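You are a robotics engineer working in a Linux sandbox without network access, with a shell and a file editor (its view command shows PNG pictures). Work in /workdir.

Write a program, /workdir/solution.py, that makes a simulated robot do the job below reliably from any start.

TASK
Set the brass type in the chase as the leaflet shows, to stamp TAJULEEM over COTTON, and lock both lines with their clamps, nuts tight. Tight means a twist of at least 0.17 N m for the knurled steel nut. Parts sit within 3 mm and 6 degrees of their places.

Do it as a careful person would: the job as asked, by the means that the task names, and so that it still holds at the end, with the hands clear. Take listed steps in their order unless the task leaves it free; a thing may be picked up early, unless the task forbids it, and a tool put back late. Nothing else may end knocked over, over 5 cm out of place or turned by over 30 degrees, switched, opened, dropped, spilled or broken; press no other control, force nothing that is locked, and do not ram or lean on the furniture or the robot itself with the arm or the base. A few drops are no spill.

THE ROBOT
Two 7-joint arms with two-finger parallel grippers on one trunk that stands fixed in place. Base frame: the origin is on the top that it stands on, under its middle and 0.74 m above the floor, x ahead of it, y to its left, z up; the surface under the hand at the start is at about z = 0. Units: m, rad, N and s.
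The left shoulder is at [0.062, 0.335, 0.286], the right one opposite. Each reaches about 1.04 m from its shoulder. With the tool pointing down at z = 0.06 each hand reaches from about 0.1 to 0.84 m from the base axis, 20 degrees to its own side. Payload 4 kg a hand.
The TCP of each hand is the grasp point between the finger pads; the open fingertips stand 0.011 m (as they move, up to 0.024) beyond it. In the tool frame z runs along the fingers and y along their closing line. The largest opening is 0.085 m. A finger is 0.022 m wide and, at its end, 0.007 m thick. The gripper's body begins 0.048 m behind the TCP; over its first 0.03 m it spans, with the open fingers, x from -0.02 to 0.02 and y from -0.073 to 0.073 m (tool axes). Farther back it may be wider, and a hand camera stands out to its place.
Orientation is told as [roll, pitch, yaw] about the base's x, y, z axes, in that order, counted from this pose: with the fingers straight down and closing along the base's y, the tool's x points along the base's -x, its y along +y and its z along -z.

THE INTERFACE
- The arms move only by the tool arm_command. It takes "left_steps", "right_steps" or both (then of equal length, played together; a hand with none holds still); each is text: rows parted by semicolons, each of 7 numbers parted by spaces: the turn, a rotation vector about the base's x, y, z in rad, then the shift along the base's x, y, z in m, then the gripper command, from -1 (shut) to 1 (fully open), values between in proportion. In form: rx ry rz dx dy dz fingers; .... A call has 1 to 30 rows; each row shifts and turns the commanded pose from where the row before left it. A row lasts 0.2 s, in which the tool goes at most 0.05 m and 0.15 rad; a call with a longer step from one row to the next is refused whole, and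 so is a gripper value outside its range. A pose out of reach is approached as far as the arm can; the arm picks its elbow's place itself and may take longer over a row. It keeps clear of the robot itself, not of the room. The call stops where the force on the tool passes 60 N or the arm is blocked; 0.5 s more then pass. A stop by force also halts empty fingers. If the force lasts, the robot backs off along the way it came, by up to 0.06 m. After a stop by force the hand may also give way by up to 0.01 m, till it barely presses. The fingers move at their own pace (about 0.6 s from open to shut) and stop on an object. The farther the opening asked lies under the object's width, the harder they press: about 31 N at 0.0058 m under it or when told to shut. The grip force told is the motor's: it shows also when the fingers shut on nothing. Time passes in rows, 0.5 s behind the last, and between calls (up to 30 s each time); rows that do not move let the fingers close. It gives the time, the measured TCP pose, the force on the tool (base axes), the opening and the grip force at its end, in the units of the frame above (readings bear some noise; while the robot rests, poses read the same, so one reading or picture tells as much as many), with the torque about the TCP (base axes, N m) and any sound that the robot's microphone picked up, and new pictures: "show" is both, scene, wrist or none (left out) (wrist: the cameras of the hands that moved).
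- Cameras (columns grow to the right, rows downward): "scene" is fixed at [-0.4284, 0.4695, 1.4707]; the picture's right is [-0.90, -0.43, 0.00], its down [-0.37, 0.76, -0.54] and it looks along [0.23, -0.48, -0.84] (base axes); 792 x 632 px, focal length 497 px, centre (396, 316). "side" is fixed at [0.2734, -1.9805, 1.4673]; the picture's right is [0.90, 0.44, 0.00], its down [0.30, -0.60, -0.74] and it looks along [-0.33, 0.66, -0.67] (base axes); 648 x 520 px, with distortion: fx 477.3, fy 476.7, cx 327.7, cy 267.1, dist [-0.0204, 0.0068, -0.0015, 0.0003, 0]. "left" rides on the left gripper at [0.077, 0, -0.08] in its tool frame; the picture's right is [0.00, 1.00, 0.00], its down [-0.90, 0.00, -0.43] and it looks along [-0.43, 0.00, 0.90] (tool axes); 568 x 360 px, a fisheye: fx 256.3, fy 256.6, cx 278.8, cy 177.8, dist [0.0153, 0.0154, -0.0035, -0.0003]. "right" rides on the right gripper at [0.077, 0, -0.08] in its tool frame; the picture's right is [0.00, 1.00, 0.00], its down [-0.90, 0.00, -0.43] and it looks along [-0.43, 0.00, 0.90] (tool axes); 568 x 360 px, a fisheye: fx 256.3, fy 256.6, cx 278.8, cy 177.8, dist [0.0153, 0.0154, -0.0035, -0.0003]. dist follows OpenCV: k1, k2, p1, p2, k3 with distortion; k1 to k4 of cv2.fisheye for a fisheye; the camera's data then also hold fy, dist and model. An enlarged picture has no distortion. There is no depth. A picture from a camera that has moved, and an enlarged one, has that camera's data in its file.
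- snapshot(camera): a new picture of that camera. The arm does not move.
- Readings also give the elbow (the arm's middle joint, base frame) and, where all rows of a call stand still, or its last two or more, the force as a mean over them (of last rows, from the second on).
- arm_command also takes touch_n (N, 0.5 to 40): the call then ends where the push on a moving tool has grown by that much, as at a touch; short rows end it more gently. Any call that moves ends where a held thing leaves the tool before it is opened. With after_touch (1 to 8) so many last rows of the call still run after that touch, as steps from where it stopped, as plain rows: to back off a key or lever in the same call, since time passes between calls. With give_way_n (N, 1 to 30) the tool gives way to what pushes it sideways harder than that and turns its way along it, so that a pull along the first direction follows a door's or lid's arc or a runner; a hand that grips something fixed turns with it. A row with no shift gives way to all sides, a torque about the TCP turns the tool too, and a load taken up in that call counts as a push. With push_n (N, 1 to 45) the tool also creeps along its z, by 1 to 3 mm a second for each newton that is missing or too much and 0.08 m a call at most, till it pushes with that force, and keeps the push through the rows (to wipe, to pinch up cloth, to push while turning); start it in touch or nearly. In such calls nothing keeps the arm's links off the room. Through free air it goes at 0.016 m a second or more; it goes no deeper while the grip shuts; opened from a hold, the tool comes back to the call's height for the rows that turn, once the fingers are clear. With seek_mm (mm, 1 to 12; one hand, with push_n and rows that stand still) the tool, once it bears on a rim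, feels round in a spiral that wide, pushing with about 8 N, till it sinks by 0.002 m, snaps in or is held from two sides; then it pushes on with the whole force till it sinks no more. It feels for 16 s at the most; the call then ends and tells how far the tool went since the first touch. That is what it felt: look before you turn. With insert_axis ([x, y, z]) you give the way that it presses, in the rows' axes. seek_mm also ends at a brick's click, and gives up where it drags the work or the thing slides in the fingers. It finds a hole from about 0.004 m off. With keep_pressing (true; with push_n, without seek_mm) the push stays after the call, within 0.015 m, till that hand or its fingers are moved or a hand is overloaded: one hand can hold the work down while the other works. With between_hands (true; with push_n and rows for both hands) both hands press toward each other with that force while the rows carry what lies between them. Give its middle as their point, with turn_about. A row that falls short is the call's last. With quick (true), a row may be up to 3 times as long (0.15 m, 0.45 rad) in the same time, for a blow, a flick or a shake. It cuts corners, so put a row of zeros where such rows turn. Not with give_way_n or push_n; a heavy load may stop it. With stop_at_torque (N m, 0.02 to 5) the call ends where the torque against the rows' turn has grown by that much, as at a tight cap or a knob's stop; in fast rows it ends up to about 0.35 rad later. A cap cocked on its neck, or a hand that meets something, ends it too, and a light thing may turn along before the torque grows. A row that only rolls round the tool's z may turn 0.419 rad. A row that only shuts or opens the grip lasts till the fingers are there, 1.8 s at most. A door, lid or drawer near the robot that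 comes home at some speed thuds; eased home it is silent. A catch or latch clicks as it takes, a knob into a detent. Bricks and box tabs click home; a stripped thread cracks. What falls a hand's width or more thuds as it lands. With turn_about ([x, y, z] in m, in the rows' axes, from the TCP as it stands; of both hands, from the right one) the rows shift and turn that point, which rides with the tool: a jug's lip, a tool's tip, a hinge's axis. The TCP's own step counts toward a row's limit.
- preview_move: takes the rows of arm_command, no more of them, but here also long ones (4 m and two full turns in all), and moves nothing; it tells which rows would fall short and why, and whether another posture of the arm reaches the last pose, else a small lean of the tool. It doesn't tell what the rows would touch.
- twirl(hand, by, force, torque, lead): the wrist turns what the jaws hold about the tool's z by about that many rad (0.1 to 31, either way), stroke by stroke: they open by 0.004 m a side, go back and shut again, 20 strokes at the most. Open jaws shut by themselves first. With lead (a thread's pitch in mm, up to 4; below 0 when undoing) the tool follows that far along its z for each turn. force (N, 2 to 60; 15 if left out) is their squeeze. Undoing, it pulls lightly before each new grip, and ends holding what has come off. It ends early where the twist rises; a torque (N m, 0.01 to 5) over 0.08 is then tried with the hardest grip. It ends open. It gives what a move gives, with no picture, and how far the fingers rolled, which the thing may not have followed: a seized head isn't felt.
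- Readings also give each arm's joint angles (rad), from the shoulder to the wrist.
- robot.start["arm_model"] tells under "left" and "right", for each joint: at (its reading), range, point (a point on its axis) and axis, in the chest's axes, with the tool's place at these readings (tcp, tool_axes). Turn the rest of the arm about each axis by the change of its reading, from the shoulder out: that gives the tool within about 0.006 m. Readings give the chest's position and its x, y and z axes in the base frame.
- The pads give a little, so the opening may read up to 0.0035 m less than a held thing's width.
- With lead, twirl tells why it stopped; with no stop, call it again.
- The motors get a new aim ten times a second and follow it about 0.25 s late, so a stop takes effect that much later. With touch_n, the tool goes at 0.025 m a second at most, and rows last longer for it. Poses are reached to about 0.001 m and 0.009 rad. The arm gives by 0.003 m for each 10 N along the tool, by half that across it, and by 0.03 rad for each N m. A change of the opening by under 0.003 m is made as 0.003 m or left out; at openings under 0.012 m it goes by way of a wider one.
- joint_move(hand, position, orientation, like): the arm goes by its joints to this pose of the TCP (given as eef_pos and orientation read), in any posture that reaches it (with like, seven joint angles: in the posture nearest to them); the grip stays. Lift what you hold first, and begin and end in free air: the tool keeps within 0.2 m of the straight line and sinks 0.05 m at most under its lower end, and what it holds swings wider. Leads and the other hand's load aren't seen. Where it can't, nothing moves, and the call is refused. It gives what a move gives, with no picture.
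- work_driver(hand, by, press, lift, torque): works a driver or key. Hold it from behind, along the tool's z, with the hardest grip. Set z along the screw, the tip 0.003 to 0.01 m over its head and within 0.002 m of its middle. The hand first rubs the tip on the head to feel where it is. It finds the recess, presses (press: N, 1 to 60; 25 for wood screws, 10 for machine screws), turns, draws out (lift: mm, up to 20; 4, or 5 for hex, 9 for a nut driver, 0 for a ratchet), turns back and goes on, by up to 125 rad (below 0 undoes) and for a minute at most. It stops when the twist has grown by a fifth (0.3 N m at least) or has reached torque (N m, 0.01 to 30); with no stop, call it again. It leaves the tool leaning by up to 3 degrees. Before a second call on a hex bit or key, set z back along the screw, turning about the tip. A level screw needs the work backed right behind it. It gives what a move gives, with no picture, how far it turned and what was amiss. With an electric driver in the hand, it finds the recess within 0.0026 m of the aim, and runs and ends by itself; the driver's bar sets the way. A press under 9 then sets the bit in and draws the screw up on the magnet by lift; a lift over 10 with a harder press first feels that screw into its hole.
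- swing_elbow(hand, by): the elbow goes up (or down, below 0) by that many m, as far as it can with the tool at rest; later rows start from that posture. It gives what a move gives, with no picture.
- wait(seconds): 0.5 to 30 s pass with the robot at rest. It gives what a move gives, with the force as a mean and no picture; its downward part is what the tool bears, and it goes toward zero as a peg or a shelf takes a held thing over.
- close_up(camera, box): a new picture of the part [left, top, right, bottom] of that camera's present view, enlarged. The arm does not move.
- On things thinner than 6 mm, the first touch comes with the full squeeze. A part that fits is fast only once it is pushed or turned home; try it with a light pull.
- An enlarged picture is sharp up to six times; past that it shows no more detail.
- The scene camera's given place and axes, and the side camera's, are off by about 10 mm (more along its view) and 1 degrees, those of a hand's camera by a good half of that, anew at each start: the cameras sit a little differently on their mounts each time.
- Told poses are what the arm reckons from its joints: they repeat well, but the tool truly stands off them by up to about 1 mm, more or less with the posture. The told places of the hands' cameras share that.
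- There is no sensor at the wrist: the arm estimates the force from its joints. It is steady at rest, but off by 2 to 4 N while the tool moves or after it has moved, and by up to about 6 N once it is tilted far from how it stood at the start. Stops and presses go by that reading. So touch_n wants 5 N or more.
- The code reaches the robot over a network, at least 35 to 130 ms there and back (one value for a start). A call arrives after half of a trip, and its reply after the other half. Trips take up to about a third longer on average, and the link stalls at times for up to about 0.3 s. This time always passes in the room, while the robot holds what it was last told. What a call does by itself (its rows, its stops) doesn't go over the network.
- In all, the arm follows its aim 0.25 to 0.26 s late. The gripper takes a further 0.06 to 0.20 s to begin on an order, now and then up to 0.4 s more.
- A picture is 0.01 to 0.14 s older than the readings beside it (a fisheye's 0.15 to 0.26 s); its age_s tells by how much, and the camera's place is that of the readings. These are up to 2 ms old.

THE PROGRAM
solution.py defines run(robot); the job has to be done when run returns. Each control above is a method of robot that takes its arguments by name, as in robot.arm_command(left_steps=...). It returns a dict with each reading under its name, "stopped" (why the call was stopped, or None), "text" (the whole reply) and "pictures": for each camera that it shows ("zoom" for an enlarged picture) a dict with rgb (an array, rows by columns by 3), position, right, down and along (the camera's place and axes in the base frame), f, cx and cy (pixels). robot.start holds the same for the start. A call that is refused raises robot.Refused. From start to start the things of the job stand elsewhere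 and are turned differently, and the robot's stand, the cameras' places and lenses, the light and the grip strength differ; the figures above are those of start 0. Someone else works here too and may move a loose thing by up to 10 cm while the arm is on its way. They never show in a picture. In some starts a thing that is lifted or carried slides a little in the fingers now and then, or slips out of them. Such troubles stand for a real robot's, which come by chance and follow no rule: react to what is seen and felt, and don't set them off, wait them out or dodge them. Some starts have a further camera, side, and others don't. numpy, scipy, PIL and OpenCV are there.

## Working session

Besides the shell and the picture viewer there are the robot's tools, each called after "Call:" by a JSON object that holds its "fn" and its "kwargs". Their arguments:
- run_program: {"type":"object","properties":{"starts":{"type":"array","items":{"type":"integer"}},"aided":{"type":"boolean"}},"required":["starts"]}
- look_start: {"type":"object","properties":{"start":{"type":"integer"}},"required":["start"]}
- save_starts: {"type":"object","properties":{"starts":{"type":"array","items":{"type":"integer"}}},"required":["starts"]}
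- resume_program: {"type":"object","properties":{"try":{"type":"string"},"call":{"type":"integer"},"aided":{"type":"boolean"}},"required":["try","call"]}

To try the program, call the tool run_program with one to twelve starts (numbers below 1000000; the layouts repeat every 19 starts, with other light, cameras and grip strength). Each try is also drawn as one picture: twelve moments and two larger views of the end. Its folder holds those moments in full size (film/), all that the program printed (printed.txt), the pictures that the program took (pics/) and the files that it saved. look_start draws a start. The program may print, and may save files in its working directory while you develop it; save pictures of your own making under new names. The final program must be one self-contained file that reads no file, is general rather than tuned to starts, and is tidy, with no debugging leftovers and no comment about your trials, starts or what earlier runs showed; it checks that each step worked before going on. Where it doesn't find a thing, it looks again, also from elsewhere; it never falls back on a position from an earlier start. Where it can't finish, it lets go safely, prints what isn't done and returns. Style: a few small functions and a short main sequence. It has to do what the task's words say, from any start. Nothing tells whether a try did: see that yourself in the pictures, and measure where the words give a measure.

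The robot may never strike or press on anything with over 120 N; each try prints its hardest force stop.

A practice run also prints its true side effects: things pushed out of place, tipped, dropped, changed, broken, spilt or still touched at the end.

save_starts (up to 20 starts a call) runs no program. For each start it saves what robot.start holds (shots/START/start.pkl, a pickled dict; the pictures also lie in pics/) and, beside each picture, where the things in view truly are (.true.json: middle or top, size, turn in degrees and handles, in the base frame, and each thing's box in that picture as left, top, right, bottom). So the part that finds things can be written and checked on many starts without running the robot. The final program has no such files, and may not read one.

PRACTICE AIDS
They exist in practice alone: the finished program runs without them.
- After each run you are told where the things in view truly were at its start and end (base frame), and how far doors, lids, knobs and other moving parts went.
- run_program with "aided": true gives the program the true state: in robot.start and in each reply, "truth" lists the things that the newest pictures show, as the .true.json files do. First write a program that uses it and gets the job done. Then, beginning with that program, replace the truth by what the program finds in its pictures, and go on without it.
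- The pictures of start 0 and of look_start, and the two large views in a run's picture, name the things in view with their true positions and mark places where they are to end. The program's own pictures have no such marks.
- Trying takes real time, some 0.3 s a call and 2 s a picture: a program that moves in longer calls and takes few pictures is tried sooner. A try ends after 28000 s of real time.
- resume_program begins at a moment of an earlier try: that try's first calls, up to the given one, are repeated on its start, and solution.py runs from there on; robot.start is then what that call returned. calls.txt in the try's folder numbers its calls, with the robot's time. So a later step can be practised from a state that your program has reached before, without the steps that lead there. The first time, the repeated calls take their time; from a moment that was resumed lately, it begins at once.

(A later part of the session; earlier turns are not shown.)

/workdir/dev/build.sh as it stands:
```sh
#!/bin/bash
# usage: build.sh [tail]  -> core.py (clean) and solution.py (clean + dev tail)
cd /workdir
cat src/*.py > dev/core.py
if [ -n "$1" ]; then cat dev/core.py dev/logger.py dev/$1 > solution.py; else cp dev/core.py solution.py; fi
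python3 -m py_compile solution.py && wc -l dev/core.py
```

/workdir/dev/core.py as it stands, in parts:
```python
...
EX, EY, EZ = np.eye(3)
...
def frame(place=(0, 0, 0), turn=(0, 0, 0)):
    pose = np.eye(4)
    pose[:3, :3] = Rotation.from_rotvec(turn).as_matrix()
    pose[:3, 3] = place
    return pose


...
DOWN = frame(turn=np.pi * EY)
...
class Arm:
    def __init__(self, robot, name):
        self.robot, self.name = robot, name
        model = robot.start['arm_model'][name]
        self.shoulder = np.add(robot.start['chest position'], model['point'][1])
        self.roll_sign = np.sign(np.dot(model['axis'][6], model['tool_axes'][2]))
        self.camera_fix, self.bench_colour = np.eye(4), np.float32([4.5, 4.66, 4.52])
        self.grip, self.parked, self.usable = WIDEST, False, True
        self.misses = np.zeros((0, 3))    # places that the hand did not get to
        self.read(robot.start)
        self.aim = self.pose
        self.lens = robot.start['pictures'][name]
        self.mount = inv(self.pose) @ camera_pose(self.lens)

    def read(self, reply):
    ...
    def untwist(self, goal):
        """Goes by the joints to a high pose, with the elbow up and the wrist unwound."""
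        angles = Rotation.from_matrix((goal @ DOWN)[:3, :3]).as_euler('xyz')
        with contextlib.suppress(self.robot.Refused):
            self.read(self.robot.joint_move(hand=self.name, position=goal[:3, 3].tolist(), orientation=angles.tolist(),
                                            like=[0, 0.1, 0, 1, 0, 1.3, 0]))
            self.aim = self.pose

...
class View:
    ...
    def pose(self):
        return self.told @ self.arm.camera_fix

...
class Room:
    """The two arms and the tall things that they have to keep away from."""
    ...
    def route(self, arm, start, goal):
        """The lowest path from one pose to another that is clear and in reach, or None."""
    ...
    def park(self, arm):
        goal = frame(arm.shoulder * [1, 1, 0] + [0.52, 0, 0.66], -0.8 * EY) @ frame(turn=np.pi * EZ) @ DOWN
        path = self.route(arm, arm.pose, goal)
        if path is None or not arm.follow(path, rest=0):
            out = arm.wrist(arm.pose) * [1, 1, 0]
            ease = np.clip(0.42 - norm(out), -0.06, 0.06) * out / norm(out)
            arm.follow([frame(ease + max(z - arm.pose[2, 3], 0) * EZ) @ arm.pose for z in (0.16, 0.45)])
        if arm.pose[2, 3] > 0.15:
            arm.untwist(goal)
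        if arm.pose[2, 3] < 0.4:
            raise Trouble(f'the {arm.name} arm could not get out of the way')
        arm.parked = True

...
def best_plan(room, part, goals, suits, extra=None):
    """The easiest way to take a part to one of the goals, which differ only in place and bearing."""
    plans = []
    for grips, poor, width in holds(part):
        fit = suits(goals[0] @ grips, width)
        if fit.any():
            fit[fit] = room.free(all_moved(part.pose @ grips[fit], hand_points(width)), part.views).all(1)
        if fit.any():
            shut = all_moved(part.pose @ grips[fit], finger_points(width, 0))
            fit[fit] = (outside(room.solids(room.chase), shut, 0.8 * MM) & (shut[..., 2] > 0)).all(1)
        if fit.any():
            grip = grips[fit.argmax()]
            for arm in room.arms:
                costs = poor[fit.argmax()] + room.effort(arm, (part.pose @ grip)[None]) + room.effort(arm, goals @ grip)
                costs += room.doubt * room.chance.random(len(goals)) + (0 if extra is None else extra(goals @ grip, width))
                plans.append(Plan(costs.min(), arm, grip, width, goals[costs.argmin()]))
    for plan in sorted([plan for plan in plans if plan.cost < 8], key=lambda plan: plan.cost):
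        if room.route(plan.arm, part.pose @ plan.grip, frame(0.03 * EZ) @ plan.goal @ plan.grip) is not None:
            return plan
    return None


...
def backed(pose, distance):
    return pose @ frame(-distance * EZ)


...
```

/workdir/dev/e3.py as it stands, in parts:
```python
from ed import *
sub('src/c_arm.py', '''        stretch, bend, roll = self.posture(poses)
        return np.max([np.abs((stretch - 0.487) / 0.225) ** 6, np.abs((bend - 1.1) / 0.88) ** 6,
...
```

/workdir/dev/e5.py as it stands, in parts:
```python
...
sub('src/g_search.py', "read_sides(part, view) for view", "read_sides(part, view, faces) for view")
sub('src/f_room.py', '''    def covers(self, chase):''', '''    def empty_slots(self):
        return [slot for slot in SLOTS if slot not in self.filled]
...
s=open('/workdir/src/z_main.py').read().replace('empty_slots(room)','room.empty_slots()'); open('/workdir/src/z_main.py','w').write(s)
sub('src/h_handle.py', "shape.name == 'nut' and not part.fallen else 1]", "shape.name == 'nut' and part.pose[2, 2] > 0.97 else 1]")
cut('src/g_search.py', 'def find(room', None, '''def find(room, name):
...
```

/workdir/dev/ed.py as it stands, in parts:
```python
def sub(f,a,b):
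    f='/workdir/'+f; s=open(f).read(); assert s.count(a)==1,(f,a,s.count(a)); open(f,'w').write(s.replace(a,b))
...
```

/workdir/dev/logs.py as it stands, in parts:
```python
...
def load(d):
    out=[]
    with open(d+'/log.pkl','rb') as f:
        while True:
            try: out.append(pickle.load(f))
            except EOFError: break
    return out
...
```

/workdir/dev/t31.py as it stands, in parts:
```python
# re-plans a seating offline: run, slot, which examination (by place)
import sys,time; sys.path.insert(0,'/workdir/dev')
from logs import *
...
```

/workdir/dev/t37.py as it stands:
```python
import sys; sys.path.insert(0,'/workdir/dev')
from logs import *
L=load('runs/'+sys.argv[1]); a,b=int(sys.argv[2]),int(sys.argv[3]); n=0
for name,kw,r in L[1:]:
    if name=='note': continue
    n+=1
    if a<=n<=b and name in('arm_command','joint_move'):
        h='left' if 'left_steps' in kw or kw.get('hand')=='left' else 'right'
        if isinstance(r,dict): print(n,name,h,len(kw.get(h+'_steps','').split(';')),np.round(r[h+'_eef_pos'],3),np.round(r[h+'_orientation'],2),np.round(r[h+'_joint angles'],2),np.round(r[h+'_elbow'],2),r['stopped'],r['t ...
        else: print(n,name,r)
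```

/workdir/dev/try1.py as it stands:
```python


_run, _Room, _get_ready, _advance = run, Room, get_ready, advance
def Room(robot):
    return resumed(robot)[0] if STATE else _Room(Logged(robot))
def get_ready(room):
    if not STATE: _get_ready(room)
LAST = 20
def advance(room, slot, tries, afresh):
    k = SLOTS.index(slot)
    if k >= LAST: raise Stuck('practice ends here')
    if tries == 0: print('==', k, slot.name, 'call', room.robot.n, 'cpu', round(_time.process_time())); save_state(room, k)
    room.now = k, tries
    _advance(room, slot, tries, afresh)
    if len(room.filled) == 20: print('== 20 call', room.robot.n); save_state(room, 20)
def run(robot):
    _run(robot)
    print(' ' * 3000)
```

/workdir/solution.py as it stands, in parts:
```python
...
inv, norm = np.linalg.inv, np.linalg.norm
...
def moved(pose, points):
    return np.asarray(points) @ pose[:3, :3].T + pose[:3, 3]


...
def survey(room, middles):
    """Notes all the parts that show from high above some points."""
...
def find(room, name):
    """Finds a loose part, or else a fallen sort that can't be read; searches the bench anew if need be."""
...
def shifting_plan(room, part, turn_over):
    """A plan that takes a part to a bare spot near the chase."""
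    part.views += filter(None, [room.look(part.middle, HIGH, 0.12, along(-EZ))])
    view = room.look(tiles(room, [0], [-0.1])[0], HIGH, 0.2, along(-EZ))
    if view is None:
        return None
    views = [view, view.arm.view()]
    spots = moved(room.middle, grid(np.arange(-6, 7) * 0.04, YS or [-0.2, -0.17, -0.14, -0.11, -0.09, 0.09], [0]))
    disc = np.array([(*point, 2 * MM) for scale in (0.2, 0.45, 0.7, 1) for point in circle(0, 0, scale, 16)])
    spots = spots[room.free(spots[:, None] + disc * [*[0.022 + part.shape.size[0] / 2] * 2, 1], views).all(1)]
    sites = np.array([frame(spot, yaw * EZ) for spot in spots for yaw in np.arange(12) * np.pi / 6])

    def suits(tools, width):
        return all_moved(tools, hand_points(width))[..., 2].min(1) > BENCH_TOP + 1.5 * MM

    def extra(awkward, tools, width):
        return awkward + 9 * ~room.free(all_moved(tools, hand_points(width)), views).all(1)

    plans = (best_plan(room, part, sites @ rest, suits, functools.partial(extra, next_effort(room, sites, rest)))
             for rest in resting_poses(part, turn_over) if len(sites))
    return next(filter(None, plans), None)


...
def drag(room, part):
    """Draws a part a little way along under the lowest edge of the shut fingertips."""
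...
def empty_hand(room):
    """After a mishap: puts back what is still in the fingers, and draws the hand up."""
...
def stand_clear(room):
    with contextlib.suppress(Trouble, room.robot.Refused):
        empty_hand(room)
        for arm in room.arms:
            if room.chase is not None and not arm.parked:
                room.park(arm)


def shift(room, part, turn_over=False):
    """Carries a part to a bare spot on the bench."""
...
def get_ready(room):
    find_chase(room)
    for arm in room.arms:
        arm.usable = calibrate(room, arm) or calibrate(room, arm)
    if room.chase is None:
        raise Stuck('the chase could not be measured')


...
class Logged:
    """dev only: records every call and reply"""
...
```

```bash
cd /workdir; grep -n -B4 "did not get there" runs/037_start46/printed.txt | cut -c1-160 | head -24; grep -n "^==" runs/037_start46/printed.txt | cut -c1-60 | head -30
```

```text
134-sits O 0.81 [0.  0.  0.5] [0.2 0.2 0.2]
135-== 14 N call 600 cpu 95
136-examined N [ 0.162 -0.367  0.015] 0.93 -> ('N', np.float64(0.9))
137-shift False [ 0.264 -0.124  0.001]
138:Trying again: the left hand did not get there
--
152-sits T 0.8 [-0.5 -0.4  0.4] [-0.2  0.2 -0.8]
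153-sits O 0.85 [-0.5  0.4  0.4] [ 0.5 -0.3 -0. ]
154-examined N [ 0.163 -0.367  0.015] 0.92 -> ('N', np.float64(0.89))
155-shift False [ 0.264 -0.164  0.001]
156:Trying again: the left hand did not get there
--
170-sits T 0.81 [-0.6 -0.4  0.4] [-0.4  0.1 -0.7]
171-sits O 0.85 [-0.4  0.5  0.5] [ 0.6 -0.5 -0. ]
172-examined N [ 0.162 -0.367  0.015] 0.92 -> ('N', np.float64(0.91))
173-shift False [ 0.264 -0.084  0.001]
174:Trying again: the left hand did not get there
--
188-sits T 0.81 [-0.5 -0.3  0.4] [-0.1  0.2 -0.4]
189-sits O 0.85 [-0.2  0.   0.4] [ 1.  -0.3  0.1]
190-examined N [ 0.163 -0.367  0.015] 0.92 -> ('N', np.float64(0.91))
191-shift False [ 0.264 -0.124  0.001]
192:Trying again: the left hand did not get there
--
3:== 0 T call 27 cpu 3
11:== 1 A call 84 cpu 27
19:== 2 J call 114 cpu 29
31:== 3 U call 165 cpu 38
43:== 4 L call 220 cpu 47
51:== 5 E call 249 cpu 49
63:== 6 E call 300 cpu 60
71:== 7 M call 330 cpu 61
79:== 8 spacer call 361 cpu 63
87:== 9 C call 394 cpu 67
95:== 10 O call 422 cpu 68
107:== 11 T call 477 cpu 80
115:== 12 T call 508 cpu 82
123:== 13 O call 543 cpu 84
135:== 14 N call 600 cpu 95
273:== 15 spacer call 918 cpu 295
281:== 16 clamp call 948 cpu 299
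293:== 17 clamp call 1010 cpu 310
301:== 18 nut call 1048 cpu 313
343:== 19 nut call 1282 cpu 326
364:== 20 call 1495
```

```bash
cd /workdir; python3 dev/t37.py 037_start46 606 632 | cut -c1-330
```

```text
607 arm_command left 7 [ 0.258 -0.3    0.291] [-0.22  0.21  1.55] [ 1.17  0.72 -0.4   0.94  0.46  1.29  0.05] [0.17 0.08 0.6 ] None t: 889.9
609 arm_command left 8 [ 0.254 -0.046  0.301] [ 0.   -0.    1.57] [ 0.73  0.33 -0.5   1.52  0.16  1.33  0.32] [0.16 0.24 0.68] None t: 892.3
612 arm_command left 13 [ 0.173 -0.324  0.11 ] [-0.  -0.   2.8] [ 1.35  1.04 -0.13  0.79  0.12  1.32 -1.11] [ 0.14 -0.02  0.5 ] None t: 904.3
613 arm_command left 22 [0.58  0.335 0.66 ] [0.   0.8  3.14] [ 0.45  0.08  0.56  0.93 -0.12  1.35  0.08] [0.1  0.32 0.7 ] None t: 909.5
614 joint_move left 1 [0.58  0.335 0.66 ] [ 0.    0.8  -3.14] [-0.01  0.08  0.02  0.92 -0.02  1.34  0.02] [0.09 0.34 0.7 ] None t: 911.8
615 arm_command left 25 [ 0.186 -0.326  0.116] [-0.    0.05  2.99] [ 1.24  1.08 -0.52  0.78  0.52  1.36 -1.46] [ 0.19 -0.02  0.49] None t: 917.6
616 arm_command left 9 [ 0.277 -0.118  0.274] [-0.   -0.    3.14] [ 0.74  0.56 -0.66  1.32  0.34  1.38 -1.38] [0.23 0.19 0.64] None t: 920.8
618 arm_command left 10 [ 0.23  -0.068  0.24 ] [-0.   -0.   -2.09] [ 0.87  0.39 -0.41  1.63  0.16  1.15 -2.37] [0.17 0.21 0.68] None t: 923.7
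620 arm_command left 18 [ 0.23  -0.17   0.241] [-0.  -0.   2.1] [ 0.8   0.73 -0.89  1.26  0.56  1.4  -0.6 ] [0.26 0.14 0.6 ] None t: 928.2
622 arm_command left 18 [ 0.421 -0.2    0.114] [ 0.  0. -0.] [ 0.62  1.2  -1.15  0.92  1.02  1.49  1.71] [0.38 0.11 0.45] None t: 943.0
625 arm_command left 4 [ 0.42  -0.13   0.115] [ 0.  0. -0.] [ 0.43  1.13 -1.19  1.22  1.01  1.4   1.63] [0.41 0.18 0.47] None t: 945.1
628 arm_command left 4 [ 0.369 -0.201  0.113] [ 0.  0. -0.] [ 0.63  1.17 -1.17  1.07  1.02  1.44  1.56] [0.38 0.11 0.46] None t: 947.0
631 arm_command left 4 [ 0.369 -0.126  0.116] [-0. -0. -0.] [ 0.44  1.09 -1.21  1.37  1.02  1.35  1.48] [0.4  0.18 0.49] None t: 949.0
```

```bash
cd /workdir/dev; cat > /tmp/e2.py <<'EOF'
import sys; sys.path.insert(0,'/workdir/dev')
from ed import *
sub('src/h_handle.py','''        if room.route(plan.arm, part.pose @ plan.grip, frame(0.03 * EZ) @ plan.goal @ plan.grip) is not None:
            return plan
''','''        hold = part.pose @ plan.grip
        trips = (plan.arm.rest, backed(hold, 0.035)), (hold, frame(0.03 * EZ) @ plan.goal @ plan.grip)
        if all(room.route(plan.arm, *trip) is not None for trip in trips):
            return plan
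''')
sub('src/f_room.py','''        goal = frame(arm.shoulder * [1, 1, 0] + [0.52, 0, 0.66], -0.8 * EY) @ frame(turn=np.pi * EZ) @ DOWN
        path = self.route(arm, arm.pose, goal)
''','''        path = self.route(arm, arm.pose, arm.rest)
''')
sub('src/f_room.py','arm.untwist(goal)','arm.untwist(arm.rest)')
sub('src/c_arm.py','''        self.roll_sign =''','''        self.rest = frame(self.shoulder * [1, 1, 0] + [0.52, 0, 0.66], -0.8 * EY) @ frame(turn=np.pi * EZ) @ DOWN
        self.roll_sign =''')
EOF
python3 /tmp/e2.py; ./build.sh try1.py; cat > t38.py <<'EOF'
# for all examinations of a run: does the route from rest bar plans that were used?
import sys,time; sys.path.insert(0,'/workdir/dev')
from t31 import *
import core
for run in sys.argv[1:]:
    d='runs/'+run; L=load(d); st=[r for n,_,r in L if n=='note' and r[0]=='state'][0]; s=st[3]['start']
    s['pictures']={c:{**p,'rgb':np.zeros(p['rgb'],np.uint8)} for c,p in s['pictures'].items()}
    room=Room(types.SimpleNamespace(start=s)); room.middle,room.leaflet,room.chase=st[3]['room']; arms={a.name:a for a in room.arms}
    tot=bad=0; prev={}
    for name,kw,r in L[1:]:
        if name=='arm_command' and isinstance(r,dict):
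            h='left' if 'left_steps' in kw else 'right'; a=arms[h]; a.read(r); g=float(kw[h+'_steps'].split()[-1])
            if g==-1 and prev.get(h,1)>-1:
                tot+=1
                if room.route(a,a.rest,backed(a.pose,0.035)) is None: bad+=1; print('  barred',h,a.pose[:3,3].round(3),a.pose[:3,2].round(2))
            prev[h]=g
    print(run,tot,bad)
EOF
cd ..; python3 dev/t38.py 037_start39 037_start41 037_start45 037_start46 037_start47 037_start61 034_start19 034_start21 034_start23 034_start24 034_start25
```

```text
1742 dev/core.py
037_start39 43 0
037_start41 44 0
037_start45 53 0
037_start46 48 0
037_start47 21 0
037_start61 48 0
034_start19 44 0
034_start21 46 0
034_start23 52 0
034_start24 44 0
034_start25 44 0
```

```bash
cd /workdir; cat > dev/dragtest2.py <<'EOF'


YS = None
_way_out = way_out
def run(robot):
    global YS, way_out
    room = Room(Logged(robot)); get_ready(room)
    YS = [0.09, 0.1]
    for name in 'AJULM':
        try:
            shift(room, find(room, name), turn_over=True); break
        except Trouble as t: print(t); empty_hand(room)
    YS = None
    way_out = lambda room, part: room.leaflet[:3, 1]
    last = -1
    for _ in range(6):
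        part = find(room, name)
        back = moved(inv(room.leaflet), part.middle)[1]
        print('PLACE', part.name, moved(inv(room.leaflet), part.middle).round(3), part.pose[2, :3].round(2))
        if back > -0.008 or abs(back - last) < 0.002: break
        last = back
        try: drag(room, part)
        except Trouble as t: print(t); empty_hand(room)
        survey(room, [part.middle])
    way_out = _way_out
    survey(room, [part.middle])
    for i in range(7):
        part = find(room, name); room.doubt = 0.1 * i
        print('BACK', part.name, moved(inv(room.leaflet), part.middle).round(3), part.pose[2, :3].round(2))
        if part.pose[2, 2] > 0.9 and part.name == name: break
        try: shift(room, part)
        except Trouble as t: print(t); empty_hand(room); survey(room, [part.middle])
    stand_clear(room); print(' ' * 3000)
EOF
dev/build.sh dragtest2.py; sed -i 's/\[-0.2, -0.17, -0.14, -0.11, -0.09, 0.09\]/YS or [-0.2, -0.17, -0.14, -0.11, -0.09, 0.09]/' solution.py; python3 -m py_compile solution.py
```

```text
1742 dev/core.py
```

Call:
{"fn": "run_program", "kwargs": {"starts": [0,9,2]}}

```text
start 0: the program ran to its end; ended at 551 s after 303 calls; force stops 0; side effects: none; picture: runs/039_start0/film.png
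truly, at the start (base frame, m): brass t letter middle [0.486, -0.287, 0.012], turned 31.0 degrees; brass a letter middle [0.216, -0.11, 0.012], turned 3.0 degrees; brass j letter middle [0.438, 0.14, 0.012], turned -19.0 degrees; brass u letter middle [0.09, -0.182, 0.012], turned 1.0 degrees; brass l letter middle [0.258, 0.139, 0.012], turned -167.0 degrees; brass e letter middle [0.229, -0.245, 0.012], turned 138.0 degrees; brass e letter middle [0.361, -0.28, 0.012], turned 5.0 degrees; brass m letter middle [0.124, 0.091, 0.012], turned -178.0 degrees; blue wedge clamp middle [0.432, 0.259, 0.01], turned 167.0 degrees; blank spacer middle [0.124, 0.174, 0.01], turned 108.0 degrees; brass c letter middle [0.386, 0.39, 0.022], turned 68.0 degrees; brass o letter middle [0.513, -0.132, 0.012], turned -97.0 degrees; brass t letter middle [0.321, 0.251, 0.02], turned -97.0 degrees; brass t letter middle [0.164, -0.266, 0.012], turned 108.0 degrees; brass o letter middle [0.19, 0.126, 0.012], turned 13.0 degrees; brass n letter middle [0.483, -0.089, 0.012], turned -134.0 degrees
truly, at the end (base frame, m): brass t letter middle [0.486, -0.287, 0.012], turned 31.0 degrees; brass a letter middle [0.266, 0.026, 0.012], turned -121.0 degrees; brass j letter middle [0.438, 0.14, 0.012], turned -19.0 degrees; brass u letter middle [0.09, -0.182, 0.012], turned 1.0 degrees; brass l letter middle [0.258, 0.139, 0.012], turned -167.0 degrees; brass e letter middle [0.229, -0.245, 0.012], turned 138.0 degrees; brass e letter middle [0.361, -0.28, 0.012], turned 5.0 degrees; brass m letter middle [0.124, 0.091, 0.012], turned -178.0 degrees; blue wedge clamp middle [0.432, 0.259, 0.01], turned 167.0 degrees; blank spacer middle [0.124, 0.174, 0.01], turned 108.0 degrees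; brass c letter middle [0.386, 0.39, 0.022], turned 68.0 degrees; brass o letter middle [0.513, -0.132, 0.012], turned -97.0 degrees; brass t letter middle [0.321, 0.251, 0.02], turned -97.0 degrees; brass t letter middle [0.164, -0.266, 0.012], turned 108.0 degrees; brass o letter middle [0.19, 0.126, 0.012], turned 13.0 degrees; brass n letter middle [0.483, -0.089, 0.012], turned -134.0 degrees

start 9: the program ran to its end; ended at 614 s after 338 calls; force stops 0; side effects: none; picture: runs/039_start9/film.png
truly, at the start (base frame, m): brass t letter middle [0.215, 0.106, 0.012], turned -7.0 degrees; brass a letter middle [0.534, -0.241, 0.012], turned -10.0 degrees; brass j letter middle [0.228, 0.373, 0.012], turned -71.0 degrees; brass u letter middle [0.233, -0.043, 0.012], turned 126.0 degrees; brass l letter middle [0.233, 0.143, 0.012], turned 92.0 degrees; brass e letter middle [0.237, 0.053, 0.012], turned -1.0 degrees; brass e letter middle [0.447, -0.059, 0.012], turned 32.0 degrees; brass m letter middle [0.453, 0.139, 0.012], turned 99.0 degrees; blue wedge clamp middle [0.129, 0.157, 0.01], turned 31.0 degrees; blank spacer middle [0.189, 0.307, 0.01], turned 106.0 degrees; brass c letter middle [0.196, 0.227, 0.012], turned 80.0 degrees; brass o letter middle [0.424, -0.29, 0.009], turned 133.0 degrees; brass t letter middle [0.25, 0.474, 0.012], turned -66.0 degrees; brass t letter middle [0.237, 0.019, 0.012], turned 97.0 degrees; brass o letter middle [0.449, 0.234, 0.012], turned 75.0 degrees; brass n letter middle [0.133, 0.042, 0.012], turned 47.0 degrees
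truly, at the end (base frame, m): brass t letter middle [0.215, 0.106, 0.012], turned -7.0 degrees; brass a letter middle [0.265, 0.085, 0.012], turned -30.0 degrees; brass j letter middle [0.228, 0.373, 0.012], turned -71.0 degrees; brass u letter middle [0.233, -0.043, 0.012], turned 126.0 degrees; brass l letter middle [0.233, 0.143, 0.012], turned 92.0 degrees; brass e letter middle [0.237, 0.053, 0.012], turned -1.0 degrees; brass e letter middle [0.447, -0.059, 0.012], turned 32.0 degrees; brass m letter middle [0.453, 0.139, 0.012], turned 99.0 degrees; blue wedge clamp middle [0.129, 0.157, 0.01], turned 31.0 degrees; blank spacer middle [0.189, 0.307, 0.01], turned 106.0 degrees; brass c letter middle [0.196, 0.227, 0.012], turned 80.0 degrees; brass o letter middle [0.424, -0.29, 0.009], turned 133.0 degrees; brass t letter middle [0.25, 0.474, 0.012], turned -66.0 degrees; brass t letter middle [0.237, 0.019, 0.012], turned 97.0 degrees; brass o letter middle [0.449, 0.234, 0.012], turned 75.0 degrees; brass n letter middle [0.133, 0.042, 0.012], turned 47.0 degrees

start 2: the program ran to its end; ended at 424 s after 237 calls; force stops 0; side effects: none; picture: runs/039_start2/film.png
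truly, at the start (base frame, m): brass t letter middle [0.207, -0.195, 0.012], turned -105.0 degrees; brass a letter middle [0.234, -0.091, 0.012], turned -72.0 degrees; brass j letter middle [0.266, 0.024, 0.012], turned -152.0 degrees; brass u letter middle [0.442, -0.275, 0.012], turned 156.0 degrees; brass l letter middle [0.173, 0.164, 0.012], turned 35.0 degrees; brass e letter middle [0.454, 0.011, 0.012], turned 76.0 degrees; brass e letter middle [0.196, 0.046, 0.012], turned 165.0 degrees; brass m letter middle [0.254, 0.218, 0.012], turned 4.0 degrees; blue wedge clamp middle [0.13, 0.244, 0.01], turned -16.0 degrees; blank spacer middle [0.44, 0.185, 0.01], turned -45.0 degrees; brass c letter middle [0.402, 0.503, 0.012], turned -153.0 degrees; brass o letter middle [0.316, -0.195, 0.02], turned 49.0 degrees; brass t letter middle [0.365, 0.385, 0.02], turned 34.0 degrees; brass t letter middle [0.341, -0.145, 0.022], turned 95.0 degrees; brass o letter middle [0.209, 0.004, 0.012], turned 148.0 degrees; brass n letter middle [0.444, -0.044, 0.012], turned 72.0 degrees
truly, at the end (base frame, m): brass t letter middle [0.207, -0.195, 0.012], turned -105.0 degrees; brass a letter middle [0.261, 0.064, 0.012], turned 180.0 degrees; brass j letter middle [0.266, 0.024, 0.012], turned -152.0 degrees; brass u letter middle [0.442, -0.275, 0.012], turned 156.0 degrees; brass l letter middle [0.173, 0.164, 0.012], turned 35.0 degrees; brass e letter middle [0.454, 0.011, 0.012], turned 76.0 degrees; brass e letter middle [0.196, 0.046, 0.012], turned 165.0 degrees; brass m letter middle [0.254, 0.218, 0.012], turned 4.0 degrees; blue wedge clamp middle [0.13, 0.244, 0.01], turned -16.0 degrees; blank spacer middle [0.44, 0.185, 0.01], turned -45.0 degrees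; brass c letter middle [0.402, 0.503, 0.012], turned -153.0 degrees; brass o letter middle [0.316, -0.195, 0.02], turned 49.0 degrees; brass t letter middle [0.365, 0.385, 0.02], turned 34.0 degrees; brass t letter middle [0.341, -0.145, 0.022], turned 95.0 degrees; brass o letter middle [0.209, 0.004, 0.012], turned 148.0 degrees; brass n letter middle [0.444, -0.044, 0.012], turned 72.0 degrees
```

```bash
cd /workdir; for s in 0 9 2; do echo "--- $s"; grep -v -E "^(examined|left cal|right cal|gripped| *$)" runs/039_start$s/printed.txt | cut -c1-160; done
```

```text
--- 0
shift True [0.466 0.317 0.008]
take left 4.37 seen 0.9 [-0.4 -0.7  0.2]
PLACE A [-0.129 -0.04  -0.012] [1. 0. 0.]
drag left 0.78 [1.   0.03 0.  ] [ 0.  0. -1.] [-0.87 -0.5  -0.  ]
PLACE A [-0.129 -0.026 -0.012] [ 1. -0.  0.]
drag left 0.99 [1.   0.03 0.  ] [ 0.21  0.21 -0.96] [-0.98  0.02 -0.21]
PLACE A [-0.129 -0.012 -0.012] [1. 0. 0.]
drag left 1.14 [1.   0.03 0.  ] [ 0.21  0.21 -0.96] [-0.98  0.02 -0.21]
PLACE A [-0.129 -0.003 -0.012] [1. 0. 0.]
BACK A [-0.129 -0.003 -0.012] [1. 0. 0.]
shift False None
there is no way to take hold of the A
BACK A [-0.129 -0.004 -0.012] [1. 0. 0.]
shift False None
drag left 1.31 [-0.99 -0.11  0.  ] [ 0.21  0.21 -0.96] [-0.98  0.02 -0.21]
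there is no way to take hold of the A
BACK A [-0.128 -0.019 -0.012] [ 1. -0.  0.]
shift False None
drag left 0.99 [-0.47 -0.88  0.  ] [ 0.4   0.4  -0.83] [-0.83  0.53 -0.15]
there is no way to take hold of the A
BACK A [-0.116 -0.027 -0.012] [1. 0. 0.]
shift False [0.266 0.029 0.004]
take left 3.18 seen 0.89 [-0.7  0.5  0.2]
BACK A [ 0.145 -0.239 -0.009] [-0. -0.  1.]
--- 9
shift True [0.458 0.083 0.008]
take right 3.22 seen 0.88 [-0.2 -0.   0.3]
PLACE A [-0.02  -0.048 -0.012] [ 1. -0. -0.]
drag right 0.42 [ 0.99 -0.1   0.  ] [ 0.  0. -1.] [-1.  0. -0.]
PLACE A [-0.02  -0.031 -0.012] [1. 0. 0.]
drag right 0.56 [ 0.99 -0.1   0.  ] [ 0.  0. -1.] [-1.  0. -0.]
PLACE A [-0.021 -0.017 -0.012] [1. 0. 0.]
drag right 0.74 [ 0.99 -0.1   0.  ] [ 0.  0. -1.] [-1.  0. -0.]
PLACE A [-0.021 -0.005 -0.012] [1. 0. 0.]
BACK A [-0.021 -0.004 -0.012] [1. 0. 0.]
shift False None
there is no way to take hold of the A
BACK A [-0.021 -0.004 -0.012] [1. 0. 0.]
shift False None
drag right 1.08 [-0.99  0.12  0.  ] [ 0.56 -0.   -0.83] [ 0.  1. -0.]
there is no way to take hold of the A
BACK A [-0.022 -0.019 -0.012] [1. 0. 0.]
shift False [0.263 0.086 0.004]
take right 3.72 seen 0.72 [-1.1  0.3 -0.6]
the fingers met something beside the A
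BACK A [-0.021 -0.019 -0.012] [1. 0. 0.]
shift False None
drag right 0.92 [-1.   -0.05  0.  ] [ 0.21 -0.21 -0.96] [-0.98 -0.02 -0.21]
there is no way to take hold of the A
BACK A [-0.02  -0.035 -0.012] [1. 0. 0.]
shift False [0.263 0.086 0.004]
take right 2.5 seen 0.87 [0.2 0.6 0. ]
BACK A [ 0.003 -0.229 -0.009] [ 0. -0.  1.]
--- 2
shift True [0.457 0.264 0.01 ]
take left 3.85 seen 0.9 [0.1 0.4 0. ]
PLACE A [-0.24 -0.03 -0.01] [-0.  1. -0.]
drag left 0.28 [1.   0.03 0.  ] [ 0. -0. -1.] [-0.5   0.87 -0.  ]
PLACE A [-0.24  -0.015 -0.01 ] [-0.  1. -0.]
drag left 0.35 [1.   0.03 0.  ] [ 0. -0. -1.] [-0.5   0.87 -0.  ]
PLACE A [-0.24  -0.001 -0.01 ] [ 0.  1. -0.]
BACK A [-0.24  -0.002 -0.01 ] [-0.  1. -0.]
shift False [ 0.238 -0.05   0.005]
take left 2.6 seen 0.86 [-0.1  0.2  0.6]
the left hand did not get there
BACK A [-0.24  -0.001 -0.01 ] [-0.  1.  0.]
shift False [ 0.178 -0.09   0.005]
take left 2.74 seen 0.86 [-0.2  0.4  0.2]
the left hand did not get there
BACK A [-0.24  0.   -0.01] [-0.  1. -0.]
shift False [0.262 0.067 0.005]
take left 2.86 seen 0.55 [-0.2 -0.6 -0.3]
BACK A [-0.036 -0.225 -0.009] [-0.  0.  1.]
```

```bash
cd /workdir; python3 dev/t37.py 039_start2 130 237 | cut -c1-170 | awk '$4>6' | head -40
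```

```text
131 arm_command left 8 [0.439 0.21  0.312] [ 0.   0.  -2.1] [ 0.94  0.26  0.82  1.61 -0.2   1.35 -1.13] [0.13 0.24 0.69] None t: 246.2
133 arm_command left 7 [0.44  0.21  0.105] [ 0.   0.  -2.1] [ 0.78  0.55  0.66  1.98 -0.48  0.77 -0.87] [0.22 0.18 0.64] None t: 253.2
139 arm_command left 11 [0.475 0.314 0.098] [ 0.45 -0.41  3.05] [-0.08  0.85  0.21  1.46 -0.45  1.42  0.46] [0.38 0.36 0.56] None t: 258.6
141 arm_command left 10 [0.394 0.292 0.083] [ 0.15 -0.26 -2.11] [ 0.14  0.5   0.41  2.2  -0.79  0.72 -0.16] [0.26 0.31 0.65] None t: 261.5
143 arm_command left 8 [0.439 0.209 0.312] [ 0.   -0.   -2.09] [ 0.8   0.24  0.63  1.61 -0.15  1.34 -1.2 ] [0.14 0.26 0.69] None t: 264.1
145 arm_command left 9 [0.186 0.033 0.301] [ 0.    0.   -2.62] [ 1.32  0.05  0.16  1.83 -0.01  1.26 -1.68] [0.07 0.31 0.71] None t: 266.7
148 arm_command left 15 [0.464 0.301 0.061] [-0.   -0.52 -1.04] [ 0.06  0.66  0.52  2.22 -1.38  0.84 -0.51] [0.32 0.32 0.62] None t: 273.6
154 arm_command left 30 [0.32  0.07  0.084] [-0.41  0.13  1.92] [ 1.65  0.55  0.73  2.34 -3.04 -0.17 -3.08] [0.05 0.1  0.64] None t: 284.3
155 arm_command left 25 [0.472 0.286 0.059] [ 0.   -0.52 -1.04] [-0.06  0.64  0.27  2.21 -1.37  0.68 -0.57] [0.31 0.35 0.62] None t: 289.9
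163 arm_command left 8 [0.478 0.199 0.312] [-0.    0.   -1.57] [ 0.83  0.37  0.77  1.48 -0.26  1.4  -1.62] [0.17 0.22 0.68] None t: 300.6
165 arm_command left 10 [0.411 0.238 0.102] [-0.   -0.01 -2.62] [ 0.57  0.46  0.43  2.08 -0.3   0.66 -0.46] [0.22 0.23 0.66] None t: 307.6
171 arm_command left 29 [0.466 0.263 0.083] [ 0.08 -0.29  0.51] [ 0.34  0.52 -0.04  2.1   0.65  0.49  1.68] [0.26 0.27 0.65] None t: 316.7
174 arm_command left 21 [0.421 0.225 0.089] [-0.08 -0.29  2.63] [ 0.54  0.65  0.24  1.79 -0.01  0.98  0.21] [0.28 0.2  0.62] None t: 322.9
176 arm_command left 13 [0.477 0.314 0.098] [ 0.45 -0.41  3.04] [-0.04  0.86  0.28  1.45 -0.49  1.44  0.5 ] [0.38 0.35 0.56] None t: 326.4
178 arm_command left 11 [0.396 0.293 0.082] [ 0.15 -0.26 -2.11] [ 0.23  0.52  0.52  2.19 -0.83  0.76 -0.11] [0.27 0.29 0.65] None t: 329.4
180 arm_command left 8 [0.441 0.21  0.311] [-0.    0.   -2.09] [ 0.89  0.26  0.77  1.61 -0.19  1.35 -1.15] [0.14 0.25 0.69] None t: 332.3
182 arm_command left 9 [0.185 0.034 0.301] [ 0.   -0.   -2.62] [ 1.44  0.05  0.3   1.83 -0.02  1.26 -1.67] [0.07 0.31 0.71] None t: 334.9
185 arm_command left 15 [0.464 0.302 0.061] [ 0.   -0.52 -1.04] [ 0.13  0.69  0.61  2.22 -1.41  0.91 -0.49] [0.33 0.3  0.61] None t: 341.8
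191 arm_command left 30 [0.289 0.053 0.082] [-0.41  0.1   1.82] [ 1.76  0.56  0.74  2.34 -3.04 -0.2  -3.08] [0.02 0.11 0.64] None t: 352.3
192 arm_command left 24 [0.473 0.286 0.061] [-0.   -0.52 -1.04] [-0.04  0.64  0.31  2.2  -1.35  0.7  -0.59] [0.31 0.34 0.62] None t: 357.7
199 arm_command left 8 [0.479 0.2   0.312] [ 0.    0.   -1.57] [ 0.81  0.36  0.73  1.48 -0.24  1.39 -1.64] [0.17 0.23 0.68] None t: 367.5
201 arm_command left 10 [0.412 0.238 0.102] [-0.    0.   -2.62] [ 0.56  0.46  0.41  2.08 -0.29  0.66 -0.48] [0.22 0.24 0.66] None t: 374.2
207 arm_command left 8 [0.478 0.316 0.098] [ 0.45 -0.41  3.04] [-0.15  0.85  0.08  1.45 -0.37  1.39  0.4 ] [0.37 0.38 0.56] None t: 379.1
209 arm_command left 11 [0.397 0.293 0.082] [ 0.16 -0.26 -2.12] [ 0.06  0.5   0.3   2.19 -0.74  0.68 -0.21] [0.26 0.32 0.65] None t: 382.1
211 arm_command left 8 [0.441 0.21  0.311] [ 0.   -0.   -2.09] [ 0.68  0.23  0.49  1.6  -0.11  1.34 -1.23] [0.14 0.27 0.69] None t: 384.7
213 arm_command left 9 [0.185 0.033 0.302] [ 0.    0.   -2.62] [ 1.2   0.05  0.02  1.83  0.    1.26 -1.7 ] [0.07 0.31 0.71] None t: 387.3
216 arm_command left 15 [0.465 0.301 0.061] [0.01 0.52 2.11] [-0.84  0.79 -0.76  2.18  0.02  0.19  1.31] [0.25 0.56 0.59] None t: 394.8
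222 arm_command left 13 [0.263 0.059 0.064] [ 0.   -0.6   1.57] [ 1.03  0.83 -0.17  1.7   0.36  1.23  0.16] [0.22 0.07 0.57] None t: 403.5
230 arm_command left 11 [0.33  0.111 0.106] [-0.   -0.    0.52] [ 0.22  0.49 -0.62  2.11  0.45  0.67  1.48] [0.25 0.3  0.66] None t: 415.1
236 arm_command left 21 [0.582 0.335 0.659] [0.   0.8  3.14] [-0.12  0.09 -0.11  0.91 -0.    1.34  0.02] [0.1  0.34 0.71] None t: 422.8
```

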